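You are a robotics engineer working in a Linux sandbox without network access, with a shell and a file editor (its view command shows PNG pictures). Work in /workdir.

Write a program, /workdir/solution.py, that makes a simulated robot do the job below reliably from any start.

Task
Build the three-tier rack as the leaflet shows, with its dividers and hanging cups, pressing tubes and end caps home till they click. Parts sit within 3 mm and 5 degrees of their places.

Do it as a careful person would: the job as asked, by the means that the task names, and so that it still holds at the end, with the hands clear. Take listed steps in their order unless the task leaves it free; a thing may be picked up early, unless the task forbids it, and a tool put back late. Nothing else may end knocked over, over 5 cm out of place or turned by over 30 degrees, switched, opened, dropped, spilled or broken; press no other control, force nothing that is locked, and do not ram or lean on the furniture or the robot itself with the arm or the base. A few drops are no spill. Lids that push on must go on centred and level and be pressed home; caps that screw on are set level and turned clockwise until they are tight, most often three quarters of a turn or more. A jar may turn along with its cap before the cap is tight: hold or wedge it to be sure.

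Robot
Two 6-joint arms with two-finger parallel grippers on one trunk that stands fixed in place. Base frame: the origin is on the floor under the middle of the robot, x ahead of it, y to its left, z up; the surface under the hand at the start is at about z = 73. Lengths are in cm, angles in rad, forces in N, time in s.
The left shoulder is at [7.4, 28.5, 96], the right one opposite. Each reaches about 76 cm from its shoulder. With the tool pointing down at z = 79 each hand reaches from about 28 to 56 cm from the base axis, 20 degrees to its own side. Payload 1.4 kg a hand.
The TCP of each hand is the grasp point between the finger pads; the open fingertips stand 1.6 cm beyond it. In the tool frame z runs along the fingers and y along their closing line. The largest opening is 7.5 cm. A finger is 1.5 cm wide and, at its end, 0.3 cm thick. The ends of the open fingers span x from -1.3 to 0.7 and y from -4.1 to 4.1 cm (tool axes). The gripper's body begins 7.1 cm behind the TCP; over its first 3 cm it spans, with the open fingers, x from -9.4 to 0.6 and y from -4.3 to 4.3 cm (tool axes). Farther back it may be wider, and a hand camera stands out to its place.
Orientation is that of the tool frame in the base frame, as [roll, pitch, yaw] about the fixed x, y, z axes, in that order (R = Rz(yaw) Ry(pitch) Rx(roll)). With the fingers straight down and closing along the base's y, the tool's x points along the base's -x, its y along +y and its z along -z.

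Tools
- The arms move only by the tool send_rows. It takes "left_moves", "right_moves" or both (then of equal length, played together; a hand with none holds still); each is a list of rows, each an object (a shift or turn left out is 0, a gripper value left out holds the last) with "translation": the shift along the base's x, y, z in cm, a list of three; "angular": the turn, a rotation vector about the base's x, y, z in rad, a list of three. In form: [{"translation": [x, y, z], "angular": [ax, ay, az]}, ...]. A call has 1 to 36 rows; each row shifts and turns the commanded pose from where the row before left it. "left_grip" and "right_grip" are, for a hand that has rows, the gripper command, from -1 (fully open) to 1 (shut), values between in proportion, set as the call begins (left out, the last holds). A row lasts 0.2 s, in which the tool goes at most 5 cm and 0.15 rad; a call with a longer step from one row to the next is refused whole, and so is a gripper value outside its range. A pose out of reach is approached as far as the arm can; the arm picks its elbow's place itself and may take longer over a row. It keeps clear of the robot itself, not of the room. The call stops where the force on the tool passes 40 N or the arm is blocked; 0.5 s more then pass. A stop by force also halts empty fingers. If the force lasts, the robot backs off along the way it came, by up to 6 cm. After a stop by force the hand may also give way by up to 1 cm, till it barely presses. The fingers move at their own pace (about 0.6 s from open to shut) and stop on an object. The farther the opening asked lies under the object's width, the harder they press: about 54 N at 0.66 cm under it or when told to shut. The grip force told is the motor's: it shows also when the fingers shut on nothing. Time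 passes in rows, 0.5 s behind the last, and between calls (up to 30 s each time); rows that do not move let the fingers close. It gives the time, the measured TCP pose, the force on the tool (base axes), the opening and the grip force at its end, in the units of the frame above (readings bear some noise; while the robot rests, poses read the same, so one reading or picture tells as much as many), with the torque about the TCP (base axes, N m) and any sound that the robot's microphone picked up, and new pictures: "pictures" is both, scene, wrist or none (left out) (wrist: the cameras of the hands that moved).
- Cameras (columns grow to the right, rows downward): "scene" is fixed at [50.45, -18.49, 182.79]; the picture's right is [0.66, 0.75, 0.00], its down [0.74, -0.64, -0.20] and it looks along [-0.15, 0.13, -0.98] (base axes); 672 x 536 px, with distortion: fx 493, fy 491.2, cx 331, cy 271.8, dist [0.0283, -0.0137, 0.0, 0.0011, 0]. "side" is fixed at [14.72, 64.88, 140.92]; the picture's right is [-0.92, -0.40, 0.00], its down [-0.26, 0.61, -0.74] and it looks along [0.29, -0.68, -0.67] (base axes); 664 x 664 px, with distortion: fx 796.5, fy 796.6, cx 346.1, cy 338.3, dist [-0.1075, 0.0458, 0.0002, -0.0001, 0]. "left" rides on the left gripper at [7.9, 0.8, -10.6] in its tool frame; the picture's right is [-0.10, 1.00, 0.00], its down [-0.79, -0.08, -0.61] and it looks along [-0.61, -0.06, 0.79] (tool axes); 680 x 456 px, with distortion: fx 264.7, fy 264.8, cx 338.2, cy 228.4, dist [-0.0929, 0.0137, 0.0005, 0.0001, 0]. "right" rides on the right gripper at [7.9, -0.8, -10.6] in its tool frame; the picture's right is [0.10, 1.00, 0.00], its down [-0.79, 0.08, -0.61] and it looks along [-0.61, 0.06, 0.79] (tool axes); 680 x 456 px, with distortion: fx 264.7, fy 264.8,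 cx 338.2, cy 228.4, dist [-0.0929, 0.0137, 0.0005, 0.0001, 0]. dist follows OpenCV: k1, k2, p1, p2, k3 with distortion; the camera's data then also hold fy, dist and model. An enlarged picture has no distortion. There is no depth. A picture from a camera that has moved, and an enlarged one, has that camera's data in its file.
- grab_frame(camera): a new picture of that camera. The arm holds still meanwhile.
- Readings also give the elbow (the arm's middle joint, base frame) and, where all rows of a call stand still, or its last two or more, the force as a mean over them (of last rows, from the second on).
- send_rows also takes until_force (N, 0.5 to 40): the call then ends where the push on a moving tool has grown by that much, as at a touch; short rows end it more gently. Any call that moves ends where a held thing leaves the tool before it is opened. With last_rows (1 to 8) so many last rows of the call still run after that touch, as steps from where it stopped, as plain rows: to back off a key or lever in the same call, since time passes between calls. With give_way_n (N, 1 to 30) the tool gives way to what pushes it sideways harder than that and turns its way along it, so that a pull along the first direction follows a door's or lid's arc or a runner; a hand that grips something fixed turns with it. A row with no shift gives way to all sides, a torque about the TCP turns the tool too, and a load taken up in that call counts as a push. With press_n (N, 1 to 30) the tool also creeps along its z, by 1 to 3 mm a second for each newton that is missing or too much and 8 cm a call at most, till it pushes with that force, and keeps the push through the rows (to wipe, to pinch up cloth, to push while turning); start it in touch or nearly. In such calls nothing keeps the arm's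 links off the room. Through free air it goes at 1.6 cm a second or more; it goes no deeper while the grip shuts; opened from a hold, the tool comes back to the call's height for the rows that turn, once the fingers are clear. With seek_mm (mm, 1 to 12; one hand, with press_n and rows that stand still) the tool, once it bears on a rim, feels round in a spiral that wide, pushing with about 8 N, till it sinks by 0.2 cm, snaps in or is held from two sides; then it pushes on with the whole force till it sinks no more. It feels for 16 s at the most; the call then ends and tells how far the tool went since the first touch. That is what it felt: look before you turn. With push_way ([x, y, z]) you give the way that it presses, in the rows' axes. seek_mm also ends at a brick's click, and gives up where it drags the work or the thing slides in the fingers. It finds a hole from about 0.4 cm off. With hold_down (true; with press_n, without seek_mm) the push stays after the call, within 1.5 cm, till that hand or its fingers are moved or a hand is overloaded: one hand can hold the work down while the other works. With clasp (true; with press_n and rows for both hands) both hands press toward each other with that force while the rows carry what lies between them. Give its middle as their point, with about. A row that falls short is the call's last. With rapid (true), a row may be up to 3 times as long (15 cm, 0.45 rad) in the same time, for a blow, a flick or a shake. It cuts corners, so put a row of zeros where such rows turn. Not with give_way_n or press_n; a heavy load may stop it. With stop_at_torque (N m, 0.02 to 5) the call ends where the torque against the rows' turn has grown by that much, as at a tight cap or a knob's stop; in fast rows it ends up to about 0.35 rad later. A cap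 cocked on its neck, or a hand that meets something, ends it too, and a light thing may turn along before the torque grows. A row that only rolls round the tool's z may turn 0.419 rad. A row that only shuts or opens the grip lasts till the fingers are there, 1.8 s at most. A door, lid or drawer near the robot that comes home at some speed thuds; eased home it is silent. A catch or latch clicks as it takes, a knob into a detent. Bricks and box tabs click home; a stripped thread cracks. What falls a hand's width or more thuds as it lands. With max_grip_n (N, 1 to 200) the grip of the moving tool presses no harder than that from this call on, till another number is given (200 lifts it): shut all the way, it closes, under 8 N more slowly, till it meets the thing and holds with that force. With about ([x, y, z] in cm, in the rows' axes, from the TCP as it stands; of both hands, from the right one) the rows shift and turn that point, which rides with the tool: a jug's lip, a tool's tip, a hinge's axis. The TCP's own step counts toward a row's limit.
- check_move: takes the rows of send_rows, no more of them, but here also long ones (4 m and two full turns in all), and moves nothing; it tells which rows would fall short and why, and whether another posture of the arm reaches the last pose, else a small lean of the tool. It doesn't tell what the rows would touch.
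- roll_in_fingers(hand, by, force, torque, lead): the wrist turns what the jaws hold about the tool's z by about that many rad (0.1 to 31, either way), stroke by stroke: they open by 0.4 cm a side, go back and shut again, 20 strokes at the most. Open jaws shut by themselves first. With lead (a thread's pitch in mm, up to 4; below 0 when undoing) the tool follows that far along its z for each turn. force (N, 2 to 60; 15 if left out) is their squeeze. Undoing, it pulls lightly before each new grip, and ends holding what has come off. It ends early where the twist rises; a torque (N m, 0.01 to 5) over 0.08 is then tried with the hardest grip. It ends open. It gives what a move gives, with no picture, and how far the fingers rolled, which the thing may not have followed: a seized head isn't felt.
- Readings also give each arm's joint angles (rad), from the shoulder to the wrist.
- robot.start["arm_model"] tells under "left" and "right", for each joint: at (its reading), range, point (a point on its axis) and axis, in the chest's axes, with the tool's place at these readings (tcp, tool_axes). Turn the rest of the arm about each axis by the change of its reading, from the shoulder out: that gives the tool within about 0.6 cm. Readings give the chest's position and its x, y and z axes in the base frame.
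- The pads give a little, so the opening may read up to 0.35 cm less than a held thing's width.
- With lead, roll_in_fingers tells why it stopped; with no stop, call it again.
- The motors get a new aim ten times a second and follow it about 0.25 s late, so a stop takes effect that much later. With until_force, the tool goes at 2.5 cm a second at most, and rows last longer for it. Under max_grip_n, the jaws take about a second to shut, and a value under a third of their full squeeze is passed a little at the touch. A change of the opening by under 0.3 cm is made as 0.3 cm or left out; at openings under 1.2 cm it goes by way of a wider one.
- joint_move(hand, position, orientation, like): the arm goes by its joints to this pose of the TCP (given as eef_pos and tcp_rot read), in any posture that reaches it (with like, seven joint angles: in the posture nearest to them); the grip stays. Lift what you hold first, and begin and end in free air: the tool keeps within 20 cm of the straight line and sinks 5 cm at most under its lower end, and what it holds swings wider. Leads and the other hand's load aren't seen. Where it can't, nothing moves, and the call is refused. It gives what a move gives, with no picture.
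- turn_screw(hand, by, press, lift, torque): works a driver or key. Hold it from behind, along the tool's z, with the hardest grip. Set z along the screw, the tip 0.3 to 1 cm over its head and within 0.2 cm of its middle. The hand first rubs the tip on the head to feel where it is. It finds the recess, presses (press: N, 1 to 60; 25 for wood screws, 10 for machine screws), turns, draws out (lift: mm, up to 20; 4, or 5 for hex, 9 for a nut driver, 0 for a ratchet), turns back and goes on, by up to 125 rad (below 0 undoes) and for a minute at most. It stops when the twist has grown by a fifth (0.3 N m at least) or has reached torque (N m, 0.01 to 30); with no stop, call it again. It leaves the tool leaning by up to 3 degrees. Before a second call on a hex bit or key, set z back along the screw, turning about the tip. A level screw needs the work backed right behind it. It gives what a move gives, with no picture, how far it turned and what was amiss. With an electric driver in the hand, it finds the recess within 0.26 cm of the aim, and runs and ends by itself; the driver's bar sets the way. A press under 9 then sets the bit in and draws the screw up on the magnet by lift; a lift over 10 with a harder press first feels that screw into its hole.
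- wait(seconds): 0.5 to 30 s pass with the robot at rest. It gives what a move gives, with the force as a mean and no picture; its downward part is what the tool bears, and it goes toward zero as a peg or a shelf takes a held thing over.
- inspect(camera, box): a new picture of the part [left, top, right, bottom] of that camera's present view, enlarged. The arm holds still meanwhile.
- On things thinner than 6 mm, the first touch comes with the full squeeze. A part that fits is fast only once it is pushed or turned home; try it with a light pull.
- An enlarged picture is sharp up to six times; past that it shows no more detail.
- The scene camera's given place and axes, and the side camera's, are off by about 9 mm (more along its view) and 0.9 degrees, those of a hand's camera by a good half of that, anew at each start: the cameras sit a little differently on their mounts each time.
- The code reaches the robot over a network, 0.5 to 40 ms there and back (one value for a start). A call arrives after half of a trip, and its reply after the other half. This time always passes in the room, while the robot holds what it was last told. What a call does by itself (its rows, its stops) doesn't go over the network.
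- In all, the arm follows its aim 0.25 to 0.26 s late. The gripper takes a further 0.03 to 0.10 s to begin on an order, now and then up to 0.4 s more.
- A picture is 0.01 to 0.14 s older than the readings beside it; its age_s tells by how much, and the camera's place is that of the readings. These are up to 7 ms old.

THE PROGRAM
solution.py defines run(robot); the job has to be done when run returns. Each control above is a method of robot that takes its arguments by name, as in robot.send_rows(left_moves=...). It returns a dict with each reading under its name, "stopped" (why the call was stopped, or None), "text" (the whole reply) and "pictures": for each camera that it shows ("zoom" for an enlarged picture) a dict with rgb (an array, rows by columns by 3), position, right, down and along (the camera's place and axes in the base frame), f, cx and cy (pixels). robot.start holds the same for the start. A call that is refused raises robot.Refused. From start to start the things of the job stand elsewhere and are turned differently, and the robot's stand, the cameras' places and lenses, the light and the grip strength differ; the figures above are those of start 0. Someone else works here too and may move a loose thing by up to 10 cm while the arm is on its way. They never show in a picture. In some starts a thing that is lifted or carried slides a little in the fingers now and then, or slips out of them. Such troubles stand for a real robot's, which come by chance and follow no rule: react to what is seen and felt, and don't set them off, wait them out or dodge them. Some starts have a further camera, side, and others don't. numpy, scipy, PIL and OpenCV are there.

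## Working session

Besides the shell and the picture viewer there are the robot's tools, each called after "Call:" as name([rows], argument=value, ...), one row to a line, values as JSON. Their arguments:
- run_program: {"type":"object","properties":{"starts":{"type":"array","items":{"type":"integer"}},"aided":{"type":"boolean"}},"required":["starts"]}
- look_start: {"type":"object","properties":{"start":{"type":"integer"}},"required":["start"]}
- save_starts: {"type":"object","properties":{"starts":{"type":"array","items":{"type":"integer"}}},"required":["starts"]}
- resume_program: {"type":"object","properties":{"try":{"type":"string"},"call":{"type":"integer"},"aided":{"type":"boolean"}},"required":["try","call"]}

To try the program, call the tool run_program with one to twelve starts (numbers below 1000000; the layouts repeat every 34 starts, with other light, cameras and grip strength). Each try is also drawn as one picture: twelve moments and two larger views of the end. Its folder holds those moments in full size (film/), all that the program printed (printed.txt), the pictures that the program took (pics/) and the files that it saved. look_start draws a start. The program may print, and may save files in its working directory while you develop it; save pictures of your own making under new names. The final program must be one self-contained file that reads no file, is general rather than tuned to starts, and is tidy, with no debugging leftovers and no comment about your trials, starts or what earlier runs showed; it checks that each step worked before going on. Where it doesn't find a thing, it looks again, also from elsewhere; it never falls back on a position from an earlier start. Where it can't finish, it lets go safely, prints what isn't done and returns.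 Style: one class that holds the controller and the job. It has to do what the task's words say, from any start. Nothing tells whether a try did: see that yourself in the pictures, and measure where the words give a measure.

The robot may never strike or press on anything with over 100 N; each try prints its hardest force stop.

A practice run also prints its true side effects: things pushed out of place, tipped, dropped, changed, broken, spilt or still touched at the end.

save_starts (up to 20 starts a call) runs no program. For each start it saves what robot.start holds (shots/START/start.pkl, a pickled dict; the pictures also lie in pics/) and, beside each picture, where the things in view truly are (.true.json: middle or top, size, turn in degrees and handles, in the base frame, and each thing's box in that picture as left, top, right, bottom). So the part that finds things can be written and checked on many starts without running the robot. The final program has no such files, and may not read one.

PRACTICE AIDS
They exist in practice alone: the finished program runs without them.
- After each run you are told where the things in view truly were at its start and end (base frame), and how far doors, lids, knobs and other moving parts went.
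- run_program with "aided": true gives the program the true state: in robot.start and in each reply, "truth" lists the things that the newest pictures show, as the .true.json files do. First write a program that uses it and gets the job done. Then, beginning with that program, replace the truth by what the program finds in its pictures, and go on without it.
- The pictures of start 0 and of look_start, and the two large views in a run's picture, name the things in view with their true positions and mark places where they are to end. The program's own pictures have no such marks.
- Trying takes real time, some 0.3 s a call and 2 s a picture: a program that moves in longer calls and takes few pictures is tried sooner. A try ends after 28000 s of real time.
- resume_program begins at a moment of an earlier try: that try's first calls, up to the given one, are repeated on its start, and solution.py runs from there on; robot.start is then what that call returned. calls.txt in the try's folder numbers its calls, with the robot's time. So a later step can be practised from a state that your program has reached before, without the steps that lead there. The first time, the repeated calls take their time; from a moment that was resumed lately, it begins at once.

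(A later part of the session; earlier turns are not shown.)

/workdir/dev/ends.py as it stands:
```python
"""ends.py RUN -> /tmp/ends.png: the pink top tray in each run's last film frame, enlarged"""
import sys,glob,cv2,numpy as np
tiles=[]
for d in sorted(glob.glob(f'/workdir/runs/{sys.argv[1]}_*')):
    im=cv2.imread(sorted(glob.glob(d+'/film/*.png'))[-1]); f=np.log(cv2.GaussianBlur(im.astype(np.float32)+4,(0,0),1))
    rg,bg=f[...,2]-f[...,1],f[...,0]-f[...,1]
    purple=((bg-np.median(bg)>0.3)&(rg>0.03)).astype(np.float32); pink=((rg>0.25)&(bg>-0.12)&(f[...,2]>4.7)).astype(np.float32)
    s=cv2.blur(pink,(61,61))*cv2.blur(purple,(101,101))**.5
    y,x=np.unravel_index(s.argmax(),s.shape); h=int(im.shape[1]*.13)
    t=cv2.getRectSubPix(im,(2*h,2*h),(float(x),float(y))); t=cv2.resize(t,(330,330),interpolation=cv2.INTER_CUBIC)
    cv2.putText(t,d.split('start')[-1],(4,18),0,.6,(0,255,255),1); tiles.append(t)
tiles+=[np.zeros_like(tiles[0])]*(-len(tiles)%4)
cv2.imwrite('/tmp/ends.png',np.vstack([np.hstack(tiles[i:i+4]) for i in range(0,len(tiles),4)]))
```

View /tmp/ends.png

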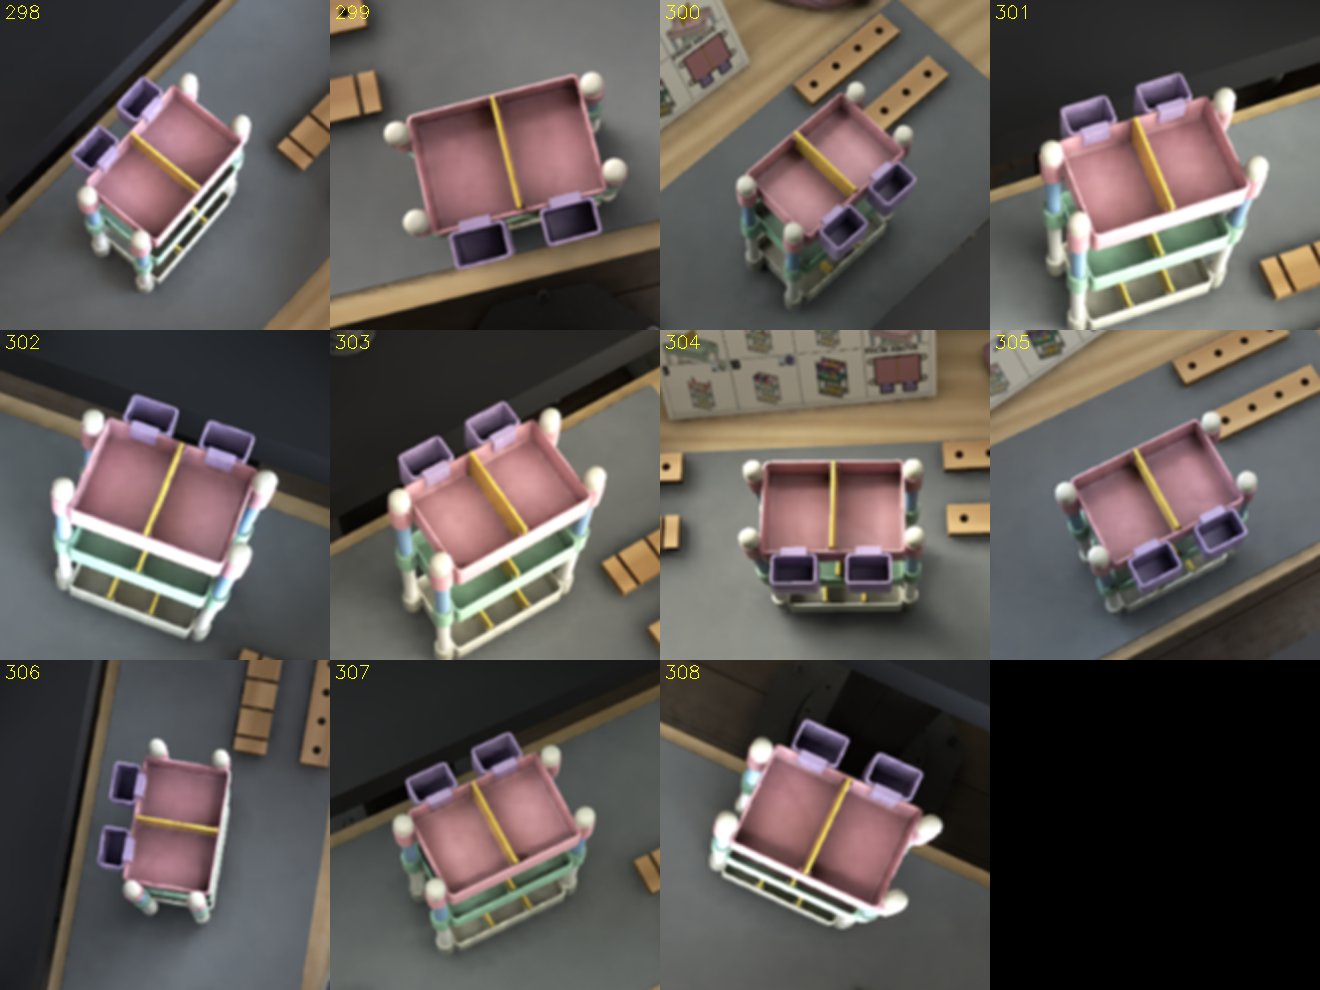

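Call:
run_program(starts=[309,310,311,312,313,314,315,316,317,318,319])

```text
start 309: the program ran to its end; ended at 1270 s after 955 calls; force stops 0; side effects: none; picture: runs/042_start309/film.png
truly, at the start (base frame, cm): cream rack tray middle [46.3, 12.9, 75.4], turned 123.0 degrees; green rack tray middle [36.5, 37.3, 75.4], turned -89.0 degrees; pink rack tray middle [37.1, -20.7, 75.4], turned -89.0 degrees; yellow tray divider middle [50.5, 44.4, 76.2], turned -89.0 degrees; yellow tray divider middle [50.5, 39.8, 76.2], turned -89.0 degrees; yellow tray divider middle [50.5, 35.2, 76.2], turned -89.0 degrees; yellow tray divider middle [50.6, 30.6, 76.2], turned -89.0 degrees; purple hanging cup middle [31.0, 17.8, 76.0], turned 77.0 degrees; purple hanging cup middle [33.2, -5.9, 76.0], turned 93.0 degrees; long white tube middle [60.9, 44.5, 80.2], turned -89.0 degrees; long white tube middle [61.0, 39.9, 80.2], turned -89.0 degrees; long white tube middle [61.0, 35.3, 80.2], turned -89.0 degrees; long white tube middle [61.1, 30.7, 80.2], turned -89.0 degrees; short blue tube middle [61.5, -13.5, 79.0], turned -89.0 degrees; short blue tube middle [61.6, -18.1, 79.0], turned -89.0 degrees; short blue tube middle [61.6, -22.7, 79.0], turned -89.0 degrees
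truly, at the end (base frame, cm): cream rack tray middle [37.0, 3.2, 75.4], turned 89.0 degrees; green rack tray middle [37.0, 3.2, 89.0], turned -91.0 degrees; pink rack tray middle [37.0, 3.2, 100.1], turned -91.0 degrees; yellow tray divider middle [37.1, 3.2, 100.7], turned -91.0 degrees; yellow tray divider middle [37.0, 3.3, 89.6], turned -91.0 degrees; yellow tray divider middle [36.9, 0.6, 76.0], turned -91.0 degrees; yellow tray divider middle [37.1, 5.9, 76.0], turned -92.0 degrees; purple hanging cup middle [30.2, 7.3, 99.7], turned -91.0 degrees; purple hanging cup middle [30.0, -0.7, 99.7], turned -91.0 degrees; long white tube middle [33.2, 12.3, 82.1], turned 179.0 degrees; long white tube middle [41.2, 12.1, 82.1], turned 164.0 degrees; long white tube middle [32.8, -5.6, 82.1], turned 149.0 degrees; long white tube middle [40.8, -5.8, 82.1], turned -37.0 degrees; short blue tube middle [41.2, 12.1, 94.4], turned -46.0 degrees; short blue tube middle [33.2, 12.3, 94.4], turned 14.0 degrees; short blue tube middle [40.8, -5.8, 94.4], turned -62.0 degrees

start 310: the program ran to its end; ended at 1024 s after 766 calls; force stops 0; side effects: none; picture: runs/042_start310/film.png
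truly, at the start (base frame, cm): cream rack tray middle [42.9, 1.6, 75.4], turned -157.0 degrees; green rack tray middle [26.5, 23.0, 75.4], turned -90.0 degrees; pink rack tray middle [28.0, -36.6, 75.4], turned 77.0 degrees; yellow tray divider middle [40.5, 29.9, 76.2], turned -90.0 degrees; yellow tray divider middle [40.5, 25.3, 76.2], turned -90.0 degrees; yellow tray divider middle [40.5, 20.7, 76.2], turned -90.0 degrees; yellow tray divider middle [40.5, 16.1, 76.2], turned -90.0 degrees; purple hanging cup middle [23.6, 3.5, 76.0], turned 170.0 degrees; purple hanging cup middle [50.9, -16.0, 76.0], turned -21.0 degrees; long white tube middle [51.0, 29.9, 80.2], turned -90.0 degrees; long white tube middle [51.0, 25.3, 80.2], turned -90.0 degrees; long white tube middle [51.0, 20.7, 80.2], turned -90.0 degrees; long white tube middle [51.0, 16.1, 80.2], turned -90.0 degrees; short blue tube middle [51.0, -28.1, 79.0], turned -90.0 degrees; short blue tube middle [51.0, -32.7, 79.0], turned -90.0 degrees; short blue tube middle [51.0, -37.3, 79.0], turned -90.0 degrees
truly, at the end (base frame, cm): cream rack tray middle [32.9, -0.2, 75.4], turned 90.0 degrees; green rack tray middle [32.9, -0.1, 89.0], turned -90.0 degrees; pink rack tray middle [33.0, -0.1, 100.1], turned -90.0 degrees; yellow tray divider middle [32.9, -0.1, 100.7], turned -90.0 degrees; yellow tray divider middle [33.0, -0.2, 89.6], turned -90.0 degrees; yellow tray divider middle [32.9, 2.5, 76.0], turned -90.0 degrees; yellow tray divider middle [32.9, -2.9, 76.0], turned -90.0 degrees; purple hanging cup middle [26.1, -4.2, 99.7], turned -90.0 degrees; purple hanging cup middle [26.0, 3.8, 99.7], turned -90.0 degrees; long white tube middle [28.8, 8.8, 82.1], turned 150.0 degrees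; long white tube middle [36.8, 8.8, 82.1], turned -120.0 degrees; long white tube middle [28.9, -9.1, 82.1], turned -120.0 degrees; long white tube middle [36.9, -9.1, 82.1], turned -75.0 degrees; short blue tube middle [36.9, 8.8, 94.4], turned 1.0 degrees; short blue tube middle [28.9, 8.8, 94.4], turned 15.0 degrees; short blue tube middle [37.0, -9.1, 94.4], turned -14.0 degrees

start 311: the program ran to its end; ended at 1076 s after 788 calls; force stops 0; side effects: none; picture: runs/042_start311/film.png
truly, at the start (base frame, cm): cream rack tray middle [49.5, 2.6, 75.4], turned 101.0 degrees; green rack tray middle [32.9, 31.7, 75.4], turned 90.0 degrees; pink rack tray middle [36.5, -30.0, 75.4], turned -90.0 degrees; yellow tray divider middle [50.5, 34.9, 76.2], turned -90.0 degrees; yellow tray divider middle [50.5, 30.3, 76.2], turned -90.0 degrees; yellow tray divider middle [50.5, 25.7, 76.2], turned -90.0 degrees; yellow tray divider middle [50.5, 21.1, 76.2], turned -90.0 degrees; purple hanging cup middle [36.2, 14.6, 76.0], turned 64.0 degrees; purple hanging cup middle [28.5, -4.2, 76.0], turned 82.0 degrees; long white tube middle [61.0, 34.9, 80.2], turned -90.0 degrees; long white tube middle [61.0, 30.3, 80.2], turned -90.0 degrees; long white tube middle [61.0, 25.7, 80.2], turned -90.0 degrees; long white tube middle [61.0, 21.1, 80.2], turned -90.0 degrees; short blue tube middle [61.0, -23.1, 79.0], turned -90.0 degrees; short blue tube middle [61.0, -27.7, 79.0], turned -90.0 degrees; short blue tube middle [61.0, -32.3, 79.0], turned -90.0 degrees
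truly, at the end (base frame, cm): cream rack tray middle [36.6, -0.7, 75.4], turned 89.0 degrees; green rack tray middle [36.6, -0.7, 89.0], turned 89.0 degrees; pink rack tray middle [36.6, -0.7, 100.1], turned -91.0 degrees; yellow tray divider middle [36.6, -0.7, 100.7], turned -91.0 degrees; yellow tray divider middle [36.6, -0.7, 89.6], turned -91.0 degrees; yellow tray divider middle [36.7, 2.0, 76.0], turned -91.0 degrees; yellow tray divider middle [36.6, -3.4, 76.0], turned -91.0 degrees; purple hanging cup middle [29.6, -4.5, 99.7], turned -91.0 degrees; purple hanging cup middle [29.8, 3.4, 99.7], turned -91.0 degrees; long white tube middle [32.8, 8.3, 82.1], turned 164.0 degrees; long white tube middle [40.8, 8.2, 82.1], turned 134.0 degrees; long white tube middle [32.4, -9.6, 82.1], turned 134.0 degrees; long white tube middle [40.4, -9.7, 82.1], turned 164.0 degrees; short blue tube middle [40.8, 8.1, 94.4], turned -32.0 degrees; short blue tube middle [32.8, 8.3, 94.4], turned -16.0 degrees; short blue tube middle [40.4, -9.8, 94.4], turned -62.0 degrees

start 312: the program ran to its end; ended at 1104 s after 820 calls; force stops 0; side effects: none; picture: runs/042_start312/film.png
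truly, at the start (base frame, cm): cream rack tray middle [43.6, 4.1, 75.4], turned 20.0 degrees; green rack tray middle [26.5, 28.0, 75.4], turned -90.0 degrees; pink rack tray middle [26.5, -30.0, 75.4], turned -90.0 degrees; yellow tray divider middle [40.5, 34.9, 76.2], turned -90.0 degrees; yellow tray divider middle [40.5, 30.3, 76.2], turned -90.0 degrees; yellow tray divider middle [40.5, 25.7, 76.2], turned -90.0 degrees; yellow tray divider middle [40.5, 21.1, 76.2], turned -90.0 degrees; purple hanging cup middle [24.3, 2.6, 76.0], turned -143.0 degrees; purple hanging cup middle [30.5, -13.0, 76.0], turned -71.0 degrees; long white tube middle [51.0, 34.9, 80.2], turned -90.0 degrees; long white tube middle [51.0, 30.3, 80.2], turned -90.0 degrees; long white tube middle [51.0, 25.7, 80.2], turned -90.0 degrees; long white tube middle [51.0, 21.1, 80.2], turned -90.0 degrees; short blue tube middle [51.0, -23.1, 79.0], turned -90.0 degrees; short blue tube middle [51.0, -27.7, 79.0], turned -90.0 degrees; short blue tube middle [51.0, -32.3, 79.0], turned -90.0 degrees
truly, at the end (base frame, cm): cream rack tray middle [34.4, -0.4, 75.4], turned -91.0 degrees; green rack tray middle [34.4, -0.4, 89.0], turned 89.0 degrees; pink rack tray middle [34.4, -0.4, 100.1], turned 89.0 degrees; yellow tray divider middle [34.4, -0.4, 100.7], turned -91.0 degrees; yellow tray divider middle [34.4, -0.3, 89.6], turned -91.0 degrees; yellow tray divider middle [34.5, 2.4, 76.0], turned -91.0 degrees; yellow tray divider middle [34.3, -3.1, 76.0], turned -91.0 degrees; purple hanging cup middle [27.6, 3.8, 99.7], turned -91.0 degrees; purple hanging cup middle [27.5, -4.2, 99.7], turned -91.0 degrees; long white tube middle [30.5, 8.7, 82.1], turned 134.0 degrees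; long white tube middle [38.5, 8.5, 82.1], turned 89.0 degrees; long white tube middle [30.3, -9.2, 82.1], turned -121.0 degrees; long white tube middle [38.3, -9.4, 82.1], turned -60.0 degrees; short blue tube middle [38.5, 8.5, 94.4], turned 14.0 degrees; short blue tube middle [30.5, 8.6, 94.4], turned 29.0 degrees; short blue tube middle [38.3, -9.4, 94.4], turned -16.0 degrees

start 313: the program ran to its end; ended at 1105 s after 830 calls; force stops 0; side effects: none; picture: runs/042_start313/film.png
truly, at the start (base frame, cm): cream rack tray middle [50.8, 0.0, 75.4], turned -98.0 degrees; green rack tray middle [32.0, 28.4, 75.4], turned -90.0 degrees; pink rack tray middle [31.7, -36.8, 75.4], turned -78.0 degrees; yellow tray divider middle [46.0, 35.2, 76.2], turned -90.0 degrees; yellow tray divider middle [46.0, 30.6, 76.2], turned -90.0 degrees; yellow tray divider middle [45.9, 26.0, 76.2], turned -90.0 degrees; yellow tray divider middle [45.9, 21.4, 76.2], turned -90.0 degrees; purple hanging cup middle [25.9, 4.1, 76.0], turned -170.0 degrees; purple hanging cup middle [28.3, -11.1, 76.0], turned 112.0 degrees; long white tube middle [56.5, 35.1, 80.2], turned -90.0 degrees; long white tube middle [56.5, 30.5, 80.2], turned -90.0 degrees; long white tube middle [56.4, 25.9, 80.2], turned -90.0 degrees; long white tube middle [56.4, 21.3, 80.2], turned -90.0 degrees; short blue tube middle [56.1, -22.9, 79.0], turned -90.0 degrees; short blue tube middle [56.1, -27.5, 79.0], turned -90.0 degrees; short blue tube middle [56.1, -32.1, 79.0], turned -90.0 degrees
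truly, at the end (base frame, cm): cream rack tray middle [33.8, -0.3, 75.4], turned -89.0 degrees; green rack tray middle [33.8, -0.3, 89.0], turned -89.0 degrees; pink rack tray middle [33.8, -0.3, 100.1], turned -89.0 degrees; yellow tray divider middle [33.8, -0.3, 100.7], turned -89.0 degrees; yellow tray divider middle [33.9, -0.3, 89.6], turned -89.0 degrees; yellow tray divider middle [33.9, -3.0, 76.0], turned -89.0 degrees; yellow tray divider middle [33.9, 2.4, 76.0], turned -89.0 degrees; purple hanging cup middle [26.9, 3.6, 99.7], turned -89.0 degrees; purple hanging cup middle [27.0, -4.2, 99.7], turned -89.0 degrees; long white tube middle [29.7, 8.6, 82.1], turned -179.0 degrees; long white tube middle [37.7, 8.7, 82.1], turned 120.0 degrees; long white tube middle [30.0, -9.3, 82.1], turned 121.0 degrees; long white tube middle [38.0, -9.2, 82.1], turned 136.0 degrees; short blue tube middle [37.7, 8.7, 94.4], turned 15.0 degrees; short blue tube middle [29.7, 8.6, 94.4], turned 0.0 degrees; short blue tube middle [37.9, -9.2, 94.4], turned -14.0 degrees

start 314: the program ran to its end; ended at 1134 s after 831 calls; force stops 0; side effects: none; picture: runs/042_start314/film.png
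truly, at the start (base frame, cm): cream rack tray middle [44.9, 4.9, 75.4], turned -90.0 degrees; green rack tray middle [30.1, 36.4, 75.4], turned 76.0 degrees; pink rack tray middle [30.3, -29.3, 75.4], turned 85.0 degrees; yellow tray divider middle [45.4, 40.8, 76.2], turned -90.0 degrees; yellow tray divider middle [45.4, 36.2, 76.2], turned -90.0 degrees; yellow tray divider middle [45.4, 31.6, 76.2], turned -90.0 degrees; yellow tray divider middle [45.4, 27.0, 76.2], turned -90.0 degrees; purple hanging cup middle [31.9, 13.8, 76.0], turned 75.0 degrees; purple hanging cup middle [25.3, -2.3, 76.0], turned -15.0 degrees; long white tube middle [55.9, 40.8, 80.2], turned -90.0 degrees; long white tube middle [55.9, 36.2, 80.2], turned -90.0 degrees; long white tube middle [55.9, 31.6, 80.2], turned -90.0 degrees; long white tube middle [55.9, 27.0, 80.2], turned -90.0 degrees; short blue tube middle [55.9, -17.2, 79.0], turned -90.0 degrees; short blue tube middle [55.9, -21.8, 79.0], turned -90.0 degrees; short blue tube middle [55.9, -26.4, 79.0], turned -90.0 degrees
truly, at the end (base frame, cm): cream rack tray middle [34.3, -0.2, 75.4], turned -89.0 degrees; green rack tray middle [34.3, -0.2, 89.0], turned 91.0 degrees; pink rack tray middle [34.3, -0.2, 100.1], turned 91.0 degrees; yellow tray divider middle [34.4, -0.2, 100.7], turned -89.0 degrees; yellow tray divider middle [34.3, -0.1, 89.6], turned -89.0 degrees; yellow tray divider middle [34.3, -2.9, 76.0], turned -89.0 degrees; yellow tray divider middle [34.3, 2.5, 76.0], turned -89.0 degrees; purple hanging cup middle [27.3, 3.6, 99.7], turned -89.0 degrees; purple hanging cup middle [27.5, -4.4, 99.7], turned -89.0 degrees; long white tube middle [30.1, 8.7, 82.1], turned -178.0 degrees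; long white tube middle [38.1, 8.9, 82.1], turned 122.0 degrees; long white tube middle [30.5, -9.2, 82.1], turned 122.0 degrees; long white tube middle [38.5, -9.0, 82.1], turned 122.0 degrees; short blue tube middle [38.1, 8.9, 94.4], turned 61.0 degrees; short blue tube middle [30.1, 8.7, 94.4], turned 0.0 degrees; short blue tube middle [38.5, -9.0, 94.4], turned -30.0 degrees

start 315: the program ran to its end; ended at 1079 s after 789 calls; force stops 0; side effects: none; picture: runs/042_start315/film.png
truly, at the start (base frame, cm): cream rack tray middle [51.1, -5.7, 75.4], turned 60.0 degrees; green rack tray middle [31.7, 27.3, 75.4], turned -90.0 degrees; pink rack tray middle [31.7, -30.7, 75.4], turned -90.0 degrees; yellow tray divider middle [45.7, 34.2, 76.2], turned -90.0 degrees; yellow tray divider middle [45.7, 29.6, 76.2], turned -90.0 degrees; yellow tray divider middle [45.7, 25.0, 76.2], turned -90.0 degrees; yellow tray divider middle [45.7, 20.4, 76.2], turned -90.0 degrees; purple hanging cup middle [44.4, 13.2, 76.0], turned 161.0 degrees; purple hanging cup middle [35.9, -1.2, 76.0], turned 25.0 degrees; long white tube middle [56.2, 34.2, 80.2], turned -90.0 degrees; long white tube middle [56.2, 29.6, 80.2], turned -90.0 degrees; long white tube middle [56.2, 25.0, 80.2], turned -90.0 degrees; long white tube middle [56.2, 20.4, 80.2], turned -90.0 degrees; short blue tube middle [56.2, -23.8, 79.0], turned -90.0 degrees; short blue tube middle [56.2, -28.4, 79.0], turned -90.0 degrees; short blue tube middle [56.2, -33.0, 79.0], turned -90.0 degrees
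truly, at the end (base frame, cm): cream rack tray middle [33.9, -1.0, 75.4], turned 91.0 degrees; green rack tray middle [34.0, -1.0, 89.0], turned -89.0 degrees; pink rack tray middle [34.0, -1.0, 100.1], turned 91.0 degrees; yellow tray divider middle [34.0, -0.9, 100.7], turned -89.0 degrees; yellow tray divider middle [34.0, -0.9, 89.6], turned -89.0 degrees; yellow tray divider middle [34.0, -3.7, 76.0], turned -89.0 degrees; yellow tray divider middle [33.9, 1.7, 76.0], turned -89.0 degrees; purple hanging cup middle [27.1, -5.1, 99.7], turned -89.0 degrees; purple hanging cup middle [27.0, 3.0, 99.7], turned -89.0 degrees; long white tube middle [29.8, 7.9, 82.1], turned -179.0 degrees; long white tube middle [37.8, 8.0, 82.1], turned 121.0 degrees; long white tube middle [30.1, -10.0, 82.1], turned 136.0 degrees; long white tube middle [38.1, -9.9, 82.1], turned 136.0 degrees; short blue tube middle [37.8, 8.1, 94.4], turned 15.0 degrees; short blue tube middle [29.8, 7.9, 94.4], turned 0.0 degrees; short blue tube middle [38.1, -9.8, 94.4], turned -14.0 degrees

start 316: the program ran to its end; ended at 1053 s after 778 calls; force stops 0; side effects: none; picture: runs/042_start316/film.png
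truly, at the start (base frame, cm): cream rack tray middle [51.9, 12.2, 75.4], turned 97.0 degrees; green rack tray middle [32.4, 37.5, 75.4], turned -90.0 degrees; pink rack tray middle [31.3, -26.4, 75.4], turned 80.0 degrees; yellow tray divider middle [46.4, 44.3, 76.2], turned -90.0 degrees; yellow tray divider middle [46.4, 39.7, 76.2], turned -90.0 degrees; yellow tray divider middle [46.4, 35.1, 76.2], turned -90.0 degrees; yellow tray divider middle [46.3, 30.5, 76.2], turned -90.0 degrees; purple hanging cup middle [30.1, 19.3, 76.0], turned 159.0 degrees; purple hanging cup middle [29.3, 9.9, 76.0], turned 123.0 degrees; long white tube middle [56.9, 44.2, 80.2], turned -90.0 degrees; long white tube middle [56.9, 39.6, 80.2], turned -90.0 degrees; long white tube middle [56.9, 35.0, 80.2], turned -90.0 degrees; long white tube middle [56.8, 30.4, 80.2], turned -90.0 degrees; short blue tube middle [56.5, -13.8, 79.0], turned -90.0 degrees; short blue tube middle [56.5, -18.4, 79.0], turned -90.0 degrees; short blue tube middle [56.4, -23.0, 79.0], turned -90.0 degrees
truly, at the end (base frame, cm): cream rack tray middle [32.5, 0.4, 75.4], turned 91.0 degrees; green rack tray middle [32.5, 0.4, 89.0], turned -89.0 degrees; pink rack tray middle [32.5, 0.4, 100.1], turned 91.0 degrees; yellow tray divider middle [32.6, 0.5, 100.7], turned -89.0 degrees; yellow tray divider middle [32.5, 0.5, 89.6], turned -89.0 degrees; yellow tray divider middle [32.5, 3.1, 76.0], turned -89.0 degrees; yellow tray divider middle [32.5, -2.3, 76.0], turned -89.0 degrees; purple hanging cup middle [25.6, 4.3, 99.7], turned -89.0 degrees; purple hanging cup middle [25.7, -3.7, 99.7], turned -89.0 degrees; long white tube middle [28.3, 9.3, 82.1], turned 166.0 degrees; long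 white tube middle [36.3, 9.4, 82.1], turned 106.0 degrees; long white tube middle [28.7, -8.6, 82.1], turned 108.0 degrees; long white tube middle [36.7, -8.5, 82.1], turned 122.0 degrees; short blue tube middle [36.3, 9.5, 94.4], turned 1.0 degrees; short blue tube middle [28.3, 9.3, 94.4], turned 47.0 degrees; short blue tube middle [36.7, -8.4, 94.4], turned -29.0 degrees

start 317: the program ran to its end; ended at 1063 s after 793 calls; force stops 0; side effects: none; picture: runs/042_start317/film.png
truly, at the start (base frame, cm): cream rack tray middle [46.3, -1.5, 75.4], turned 78.0 degrees; green rack tray middle [26.5, 28.0, 75.4], turned -90.0 degrees; pink rack tray middle [26.8, -33.6, 75.4], turned -87.0 degrees; yellow tray divider middle [40.5, 34.9, 76.2], turned -90.0 degrees; yellow tray divider middle [40.5, 30.3, 76.2], turned -90.0 degrees; yellow tray divider middle [40.5, 25.7, 76.2], turned -90.0 degrees; yellow tray divider middle [40.5, 21.1, 76.2], turned -90.0 degrees; purple hanging cup middle [33.9, -8.7, 76.0], turned -109.0 degrees; purple hanging cup middle [45.2, -17.2, 76.0], turned 3.0 degrees; long white tube middle [51.0, 34.9, 80.2], turned -90.0 degrees; long white tube middle [51.0, 30.3, 80.2], turned -90.0 degrees; long white tube middle [51.0, 25.7, 80.2], turned -90.0 degrees; long white tube middle [51.0, 21.1, 80.2], turned -90.0 degrees; short blue tube middle [51.0, -23.1, 79.0], turned -90.0 degrees; short blue tube middle [51.0, -27.7, 79.0], turned -90.0 degrees; short blue tube middle [51.0, -32.3, 79.0], turned -90.0 degrees
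truly, at the end (base frame, cm): cream rack tray middle [33.8, -0.5, 75.4], turned 91.0 degrees; green rack tray middle [33.8, -0.5, 89.0], turned 91.0 degrees; pink rack tray middle [33.8, -0.5, 100.1], turned 91.0 degrees; yellow tray divider middle [33.7, -0.5, 100.7], turned -89.0 degrees; yellow tray divider middle [33.8, -0.5, 89.6], turned -89.0 degrees; yellow tray divider middle [33.7, 2.1, 76.0], turned -89.0 degrees; yellow tray divider middle [33.8, -3.2, 76.0], turned -89.0 degrees; purple hanging cup middle [26.9, -4.7, 99.7], turned -89.0 degrees; purple hanging cup middle [26.8, 3.4, 99.7], turned -89.0 degrees; long white tube middle [29.6, 8.4, 82.1], turned 151.0 degrees; long white tube middle [37.6, 8.5, 82.1], turned 90.0 degrees; long white tube middle [29.9, -9.5, 82.1], turned -119.0 degrees; long white tube middle [37.9, -9.4, 82.1], turned -59.0 degrees; short blue tube middle [37.6, 8.5, 94.4], turned 31.0 degrees; short blue tube middle [29.6, 8.4, 94.4], turned 16.0 degrees; short blue tube middle [37.9, -9.4, 94.4], turned -14.0 degrees

start 318: the program ran to its end; ended at 1123 s after 795 calls; force stops 0; side effects: none; picture: runs/042_start318/film.png
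truly, at the start (base frame, cm): cream rack tray middle [43.5, 2.6, 75.4], turned 141.0 degrees; green rack tray middle [26.5, 28.0, 75.4], turned -90.0 degrees; pink rack tray middle [26.3, -25.6, 75.4], turned 79.0 degrees; yellow tray divider middle [40.5, 34.9, 76.2], turned -90.0 degrees; yellow tray divider middle [40.5, 30.3, 76.2], turned -90.0 degrees; yellow tray divider middle [40.5, 25.7, 76.2], turned -90.0 degrees; yellow tray divider middle [40.5, 21.1, 76.2], turned -90.0 degrees; purple hanging cup middle [23.3, 10.9, 76.0], turned 109.0 degrees; purple hanging cup middle [27.0, -1.9, 76.0], turned 75.0 degrees; long white tube middle [51.0, 34.9, 80.2], turned -90.0 degrees; long white tube middle [51.0, 30.3, 80.2], turned -90.0 degrees; long white tube middle [51.0, 25.7, 80.2], turned -90.0 degrees; long white tube middle [51.0, 21.1, 80.2], turned -90.0 degrees; short blue tube middle [51.0, -23.1, 79.0], turned -90.0 degrees; short blue tube middle [51.0, -27.7, 79.0], turned -90.0 degrees; short blue tube middle [51.0, -32.3, 79.0], turned -90.0 degrees
truly, at the end (base frame, cm): cream rack tray middle [33.6, -0.6, 75.4], turned 91.0 degrees; green rack tray middle [33.6, -0.7, 89.0], turned 91.0 degrees; pink rack tray middle [33.6, -0.7, 100.1], turned 91.0 degrees; yellow tray divider middle [33.6, -0.7, 100.7], turned -89.0 degrees; yellow tray divider middle [33.6, -0.6, 89.6], turned -89.0 degrees; yellow tray divider middle [33.6, 2.1, 76.0], turned -89.0 degrees; yellow tray divider middle [33.6, -3.3, 76.0], turned -89.0 degrees; purple hanging cup middle [26.7, 3.3, 99.7], turned -89.0 degrees; purple hanging cup middle [26.8, -4.8, 99.7], turned -89.0 degrees; long white tube middle [29.5, 8.3, 82.1], turned 150.0 degrees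; long white tube middle [37.5, 8.4, 82.1], turned 90.0 degrees; long white tube middle [29.7, -9.6, 82.1], turned -119.0 degrees; long white tube middle [37.7, -9.5, 82.1], turned 105.0 degrees; short blue tube middle [37.5, 8.3, 94.4], turned 31.0 degrees; short blue tube middle [29.5, 8.2, 94.4], turned 15.0 degrees; short blue tube middle [37.7, -9.6, 94.4], turned -14.0 degrees

start 319: the program ran to its end; ended at 1118 s after 832 calls; force stops 0; side effects: none; picture: runs/042_start319/film.png
truly, at the start (base frame, cm): cream rack tray middle [36.5, -5.2, 75.4], turned -4.0 degrees; green rack tray middle [31.8, 23.9, 75.4], turned -91.0 degrees; pink rack tray middle [29.7, -39.7, 75.4], turned 108.0 degrees; yellow tray divider middle [45.9, 30.7, 76.2], turned -91.0 degrees; yellow tray divider middle [45.9, 26.1, 76.2], turned -91.0 degrees; yellow tray divider middle [45.8, 21.5, 76.2], turned -91.0 degrees; yellow tray divider middle [45.8, 16.9, 76.2], turned -91.0 degrees; purple hanging cup middle [42.8, 9.5, 76.0], turned 144.0 degrees; purple hanging cup middle [32.1, -15.6, 76.0], turned 1.0 degrees; long white tube middle [56.4, 30.5, 80.2], turned -91.0 degrees; long white tube middle [56.4, 25.9, 80.2], turned -91.0 degrees; long white tube middle [56.3, 21.3, 80.2], turned -91.0 degrees; long white tube middle [56.3, 16.7, 80.2], turned -91.0 degrees; short blue tube middle [55.8, -27.5, 79.0], turned -91.0 degrees; short blue tube middle [55.7, -32.1, 79.0], turned -91.0 degrees; short blue tube middle [55.7, -36.7, 79.0], turned -91.0 degrees
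truly, at the end (base frame, cm): cream rack tray middle [34.8, -0.9, 75.4], turned -90.0 degrees; green rack tray middle [34.8, -0.9, 89.0], turned -90.0 degrees; pink rack tray middle [34.8, -0.9, 100.1], turned 90.0 degrees; yellow tray divider middle [34.8, -1.0, 100.7], turned -90.0 degrees; yellow tray divider middle [34.8, -0.9, 89.6], turned -90.0 degrees; yellow tray divider middle [34.7, 1.8, 76.0], turned -90.0 degrees; yellow tray divider middle [34.8, -3.6, 76.0], turned -90.0 degrees; purple hanging cup middle [27.9, 3.0, 99.7], turned -90.0 degrees; purple hanging cup middle [27.9, -4.9, 99.7], turned -90.0 degrees; long white tube middle [30.8, 8.0, 82.1], turned 150.0 degrees; long white tube middle [38.8, 8.0, 82.1], turned 107.0 degrees; long white tube middle [30.8, -9.9, 82.1], turned 120.0 degrees; long white tube middle [38.8, -9.9, 82.1], turned 135.0 degrees; short blue tube middle [38.8, 8.0, 94.4], turned 15.0 degrees; short blue tube middle [30.8, 8.0, 94.4], turned 15.0 degrees; short blue tube middle [38.8, -9.9, 94.4], turned -15.0 degrees
```

```bash
cd /workdir; echo "printed:"; cat runs/042_*/printed.txt; python3 dev/ends.py 042; md5sum solution.py bak/final_040.py; python3 - <<'P'
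import numpy as np
# start: pink tray xy, turn (deg), two cups xy (copied from the true end places)
D={286:(34.6,-1.4,-90,27.7,-5.4,27.7,2.5),287:(33.8,-1.9,89,26.9,-5.9,27.0,2.2),288:(38.7,-1.3,-90,31.8,-5.3,31.9,2.7),
289:(34.5,-4.3,-90,27.6,-8.3,27.6,-.4),290:(32.9,-.9,90,25.9,-4.9,26.0,3.1),291:(32.6,-.1,-88,25.8,-4.2,25.6,3.6),
292:(34.0,-.9,91,27.2,-4.9,27.1,3.1),293:(33.7,-.9,89,26.8,3.1,26.7,-4.8),294:(35.5,-1.0,-88,28.7,-5.2,28.5,2.8),
295:(33.1,-.7,90,26.2,-4.7,26.3,3.3),296:(34.0,4.5,-91,27.2,8.6,27.1,.6),297:(33.8,-1.3,-90,26.9,-5.2,26.9,2.7),
298:(33.4,.3,93,26.7,-4.0,26.2,3.9),299:(37.6,-4.7,91,30.8,-9.0,30.6,-.8),300:(32.2,3.9,91,25.4,-.2,25.3,7.8),
301:(33.6,-5.9,89,26.7,-1.9,26.6,-9.8),302:(34.6,-1.9,90,27.7,2.1,27.7,-5.9),303:(33.6,-.9,90,26.7,3.2,26.7,-4.9),
304:(34.0,4.7,-91,27.0,.9,27.2,9.0),305:(36.9,-.3,-91,30.0,3.7,30.0,-4.2),306:(33.3,-2.9,-90,26.5,1.3,26.5,-6.9),
307:(33.1,.3,-89,26.2,4.3,26.3,-3.7),308:(41.3,-5.2,-90,34.4,-9.2,34.4,-1.2),309:(37.0,3.2,-91,30.2,7.3,30.0,-.7),
310:(33.0,-.1,-90,26.1,-4.2,26.0,3.8),311:(36.6,-.7,-91,29.6,-4.5,29.8,3.4),312:(34.4,-.4,89,27.6,3.8,27.5,-4.2),
313:(33.8,-.3,-89,26.9,3.6,27.0,-4.2),314:(34.3,-.2,91,27.3,3.6,27.5,-4.4),315:(34.0,-1.0,91,27.1,-5.1,27.0,3.0),
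316:(32.5,.4,91,25.6,4.3,25.7,-3.7),317:(33.8,-.5,91,26.9,-4.7,26.8,3.4),318:(33.6,-.7,91,26.7,3.3,26.8,-4.8),319:(34.8,-.9,90,27.9,3.0,27.9,-4.9)}
E=[]
for k,(x,y,a,*c) in D.items():
    a=np.radians(a%180-90); R=np.array([[np.cos(a),-np.sin(a)],[np.sin(a),np.cos(a)]])
    l=(np.reshape(c,(2,2))-(x,y))@R; E.append(np.c_[l[:,0]+6.9,abs(l[:,1])-4])
E=np.array(E); n=np.linalg.norm(E,axis=2); print(len(D),'max cup error cm',n.max().round(2),list(D)[n.max(1).argmax()],'rms',np.sqrt((n**2).mean()).round(2))
P
```

```text
printed:
8cb2429818bf4e9868c08f691d726b6f  solution.py
8cb2429818bf4e9868c08f691d726b6f  bak/final_040.py
34 max cup error cm 0.22 306 rms 0.1
```

View /tmp/ends.png

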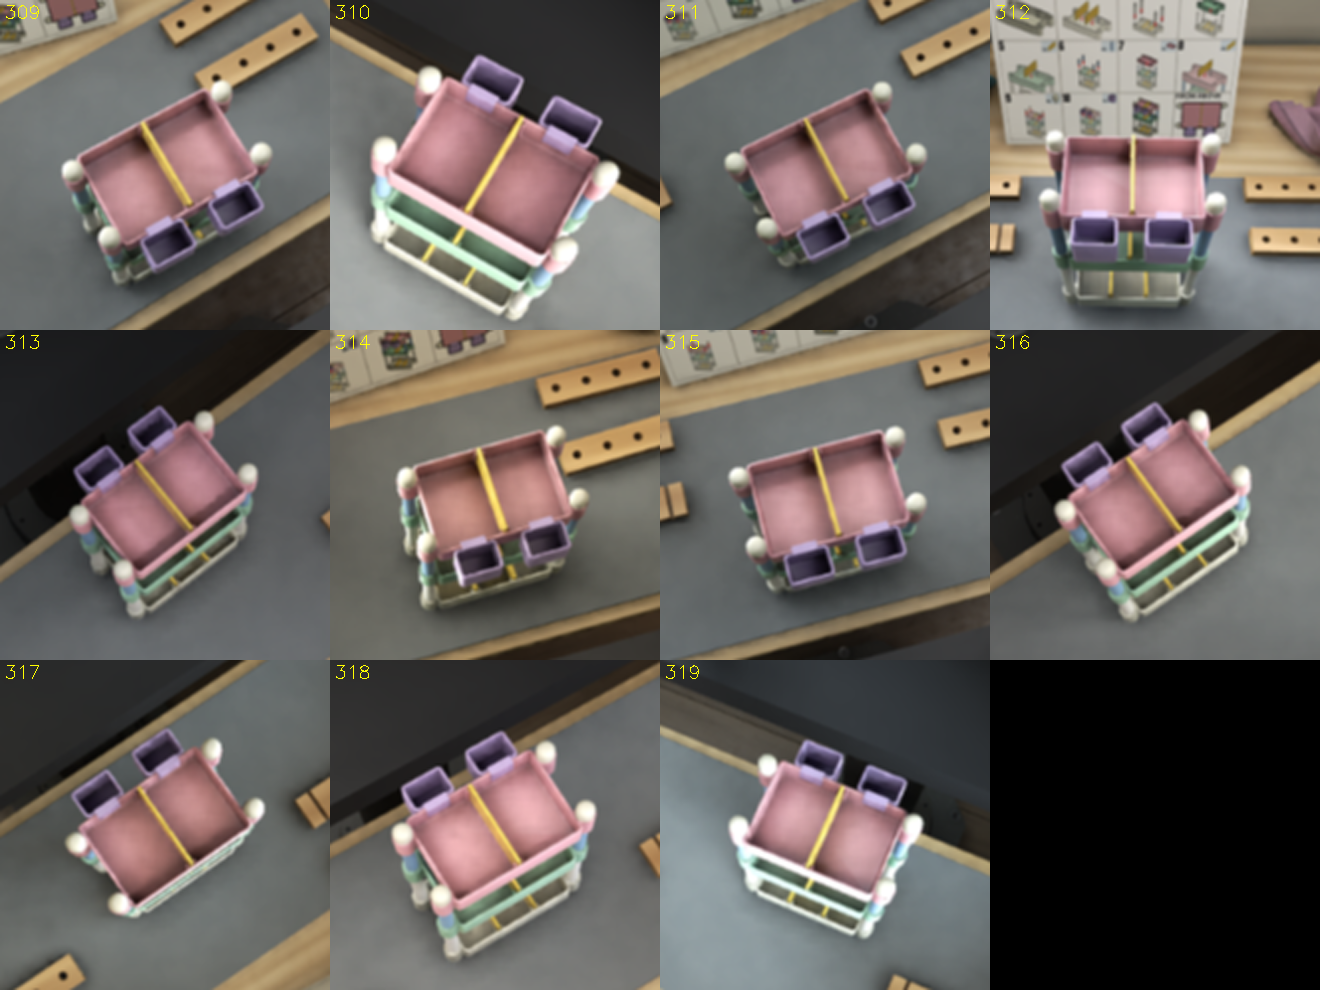

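View /workdir/runs/042_start309/film.png

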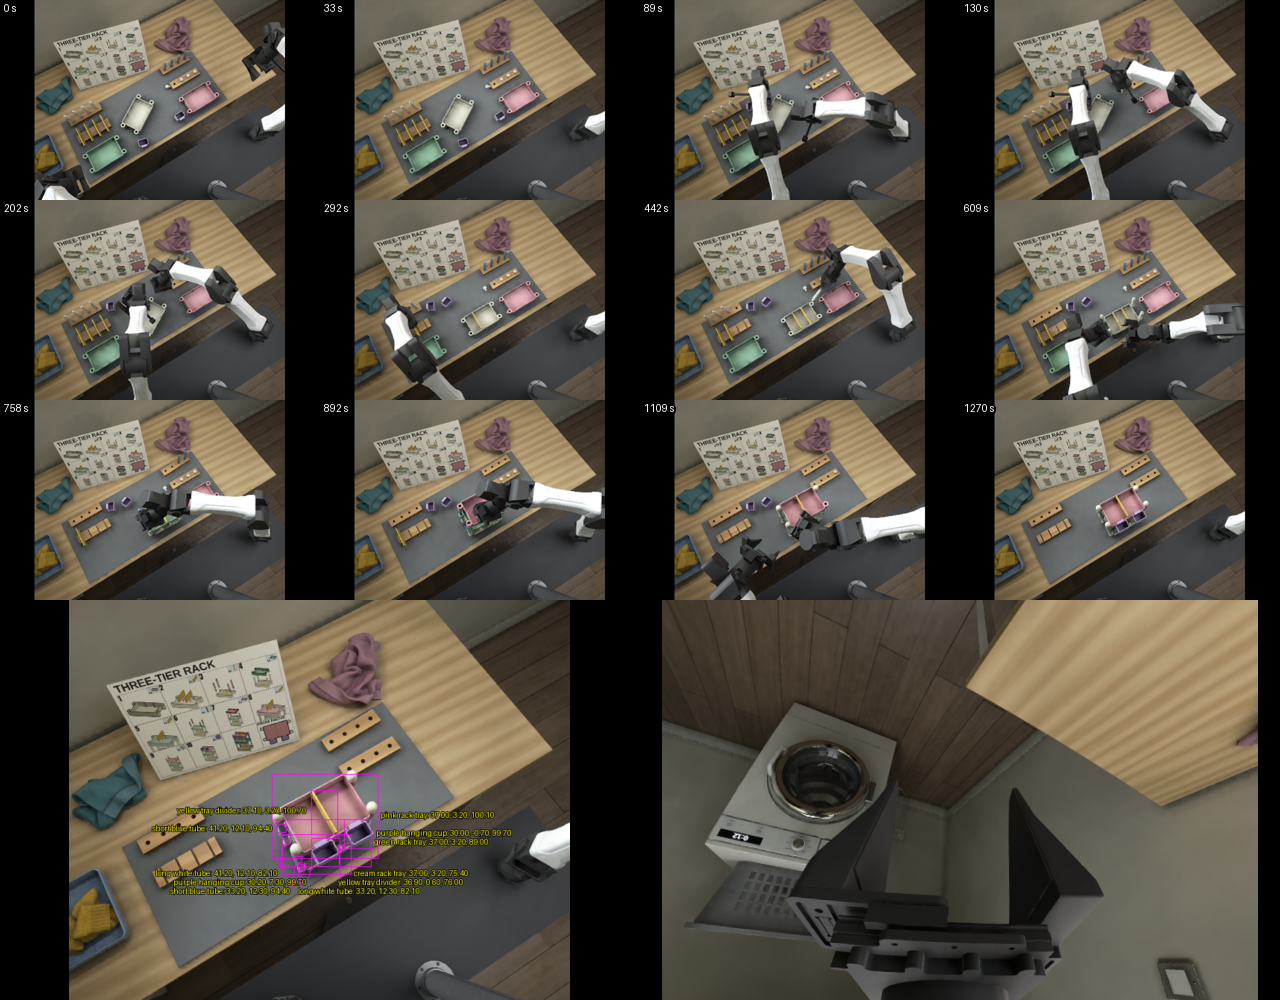

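```bash
cd /workdir; ls runs/042_start309/film | head -30; ls runs/042_start309/pics | wc -l; ls runs/042_start309/pics | grep scene | grep png | head -60 | tr '\n' ' '; awk '$2>290 && $2<470' runs/042_start309/calls.txt | awk '{printf "%s:%s:%s ",$1,$2,substr($4,1,4)}' | cut -c1-2600
```

```text
00_0s.png
01_33s.png
02_89s.png
03_130s.png
04_202s.png
05_292s.png
06_442s.png
07_609s.png
08_758s.png
09_892s.png
10_1109s.png
11_1270s.png
630
000_scene.png 008_scene.png 009_scene.png 152_scene.png 379_scene.png 243:292.3:send 244:292.4:chec 245:297.3:send 246:297.8:chec 247:305.4:send 248:305.4:insp 249:305.5:insp 250:307.0:send 251:307.0:insp 252:307.1:insp 253:309.3:send 254:310.5:send 255:312.6:send 256:314.5:send 257:315.7:send 258:316.8:send 259:317.7:send 260:319.9:send 261:319.9:insp 262:320.1:insp 263:321.4:send 264:321.5:chec 265:325.4:send 266:325.4:insp 267:327.1:send 268:327.1:insp 269:328.5:send 270:329.4:send 271:330.4:send 272:332.1:send 273:332.1:insp 274:332.2:chec 275:339.8:send 276:339.8:chec 277:345.8:send 278:346.3:chec 279:353.0:send 280:353.0:insp 281:353.1:insp 282:354.5:send 283:354.5:insp 284:354.6:insp 285:355.7:send 286:355.8:insp 287:355.9:insp 288:357.4:send 289:357.4:insp 290:357.5:insp 291:358.8:send 292:359.8:send 293:361.7:send 294:362.8:send 295:364.2:send 296:365.3:send 297:366.4:send 298:367.6:send 299:368.7:send 300:369.8:send 301:371.0:send 302:373.3:send 303:375.0:send 304:375.1:insp 305:375.2:insp 306:376.7:send 307:376.8:insp 308:376.9:insp 309:379.0:send 310:380.1:send 311:381.4:send 312:382.6:send 313:383.7:send 314:384.8:send 315:386.0:send 316:387.1:send 317:388.2:send 318:389.4:send 319:390.5:send 320:393.2:send 321:394.2:send 322:395.1:send 323:396.0:send 324:397.0:send 325:398.9:send 326:398.9:insp 327:399.0:insp 328:399.1:insp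 329:400.3:send 330:400.4:chec 331:408.1:send 332:409.0:send 333:409.1:chec 334:413.0:send 335:413.0:insp 336:413.2:insp 337:413.2:insp 338:413.3:insp 339:413.4:insp 340:413.5:chec 341:420.2:send 342:420.3:grab 343:420.3:insp 344:420.4:insp 345:420.7:insp 346:421.2:chec 347:426.5:send 348:426.6:insp 349:428.4:send 350:428.5:insp 351:429.9:send 352:432.6:send 353:432.6:insp 354:432.7:insp 355:432.8:insp 356:433.0:insp 357:433.1:chec 358:434.7:send 359:434.7:insp 360:436.3:send 361:436.3:insp 362:437.7:send 363:438.6:send 364:439.6:send 365:440.5:send 366:442.4:send 367:442.5:insp 368:442.6:chec 369:450.4:send 370:451.5:send 371:452.4:send 372:452.8:chec 373:460.1:send 374:460.1:insp 375:460.3:insp 376:461.9:send 377:462.0:insp 378:462.2:insp 379:463.2:send 380:464.9:send 381:466.3:send 382:467.6:send 383:468.7:send 
```

```bash
cd /workdir; ls runs/042_start309/pics | grep png | sed -n 100,160p | tr '\n' ' '; python3 - <<'P'
import cv2,glob,numpy as np,re
fs=sorted(glob.glob('/workdir/runs/042_start309/pics/*.png')); n=lambda f:int(re.findall(r'/(\d+)_',f)[-1])
sel=[f for f in fs if 140<=n(f)<=163]
ims=[]
for f in sel:
    im=cv2.resize(cv2.imread(f),(220,170)); cv2.putText(im,f.split('/')[-1][:-4],(3,14),0,.45,(0,255,255),1); ims.append(im)
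while len(ims)%6: ims.append(ims[0]*0)
cv2.imwrite('/tmp/s309.png',np.vstack([np.hstack(ims[i:i+6]) for i in range(0,len(ims),6)]))
P
```

```text
222_zoom.png 223_zoom.png 224_zoom.png 225_zoom.png 230_zoom.png 234_zoom.png 236_zoom.png 240_zoom.png 247_zoom.png 248_zoom.png 250_zoom.png 251_zoom.png 261_zoom.png 262_zoom.png 265_zoom.png 267_zoom.png 271_zoom.png 279_zoom.png 280_zoom.png 282_zoom.png 283_zoom.png 293_zoom.png 294_zoom.png 298_zoom.png 301_zoom.png 306_zoom.png 314_zoom.png 315_zoom.png 317_zoom.png 318_zoom.png 320_zoom.png 321_zoom.png 323_zoom.png 324_zoom.png 339_zoom.png 340_zoom.png 342_zoom.png 343_zoom.png 362_zoom.png 363_zoom.png 364_zoom.png 372_zoom.png 373_zoom.png 374_zoom.png 375_zoom.png 376_zoom.png 379_scene.png 380_zoom.png 381_zoom.png 382_zoom.png 385_zoom.png 387_zoom.png 390_zoom.png 391_zoom.png 392_zoom.png 393_zoom.png 396_zoom.png 398_zoom.png 405_zoom.png 412_zoom.png 413_zoom.png 
```

View /tmp/s309.png

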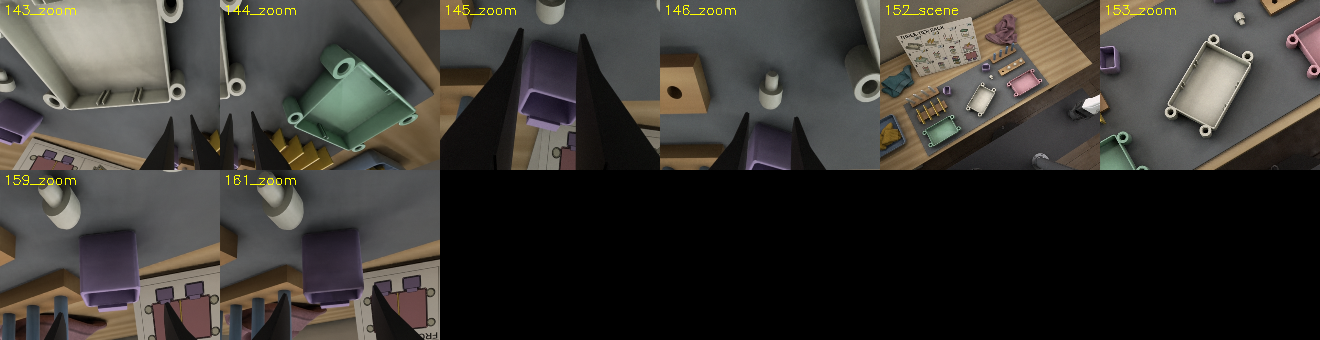

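```bash
cd /workdir; python3 - <<'P'
import cv2,glob,numpy as np,re
fs=sorted(glob.glob('/workdir/runs/042_start309/pics/*.png')); n=lambda f:int(re.findall(r'/(\d+)_',f)[-1])
sel=[f for f in fs if 298<=n(f)<=398]
ims=[]
for f in sel:
    im=cv2.resize(cv2.imread(f),(220,190)); cv2.putText(im,f.split('/')[-1][:-4],(3,14),0,.45,(0,255,255),1); ims.append(im)
while len(ims)%6: ims.append(ims[0]*0)
cv2.imwrite('/tmp/s309.png',np.vstack([np.hstack(ims[i:i+6]) for i in range(0,len(ims),6)]))
P
```

```text
(no output)
```

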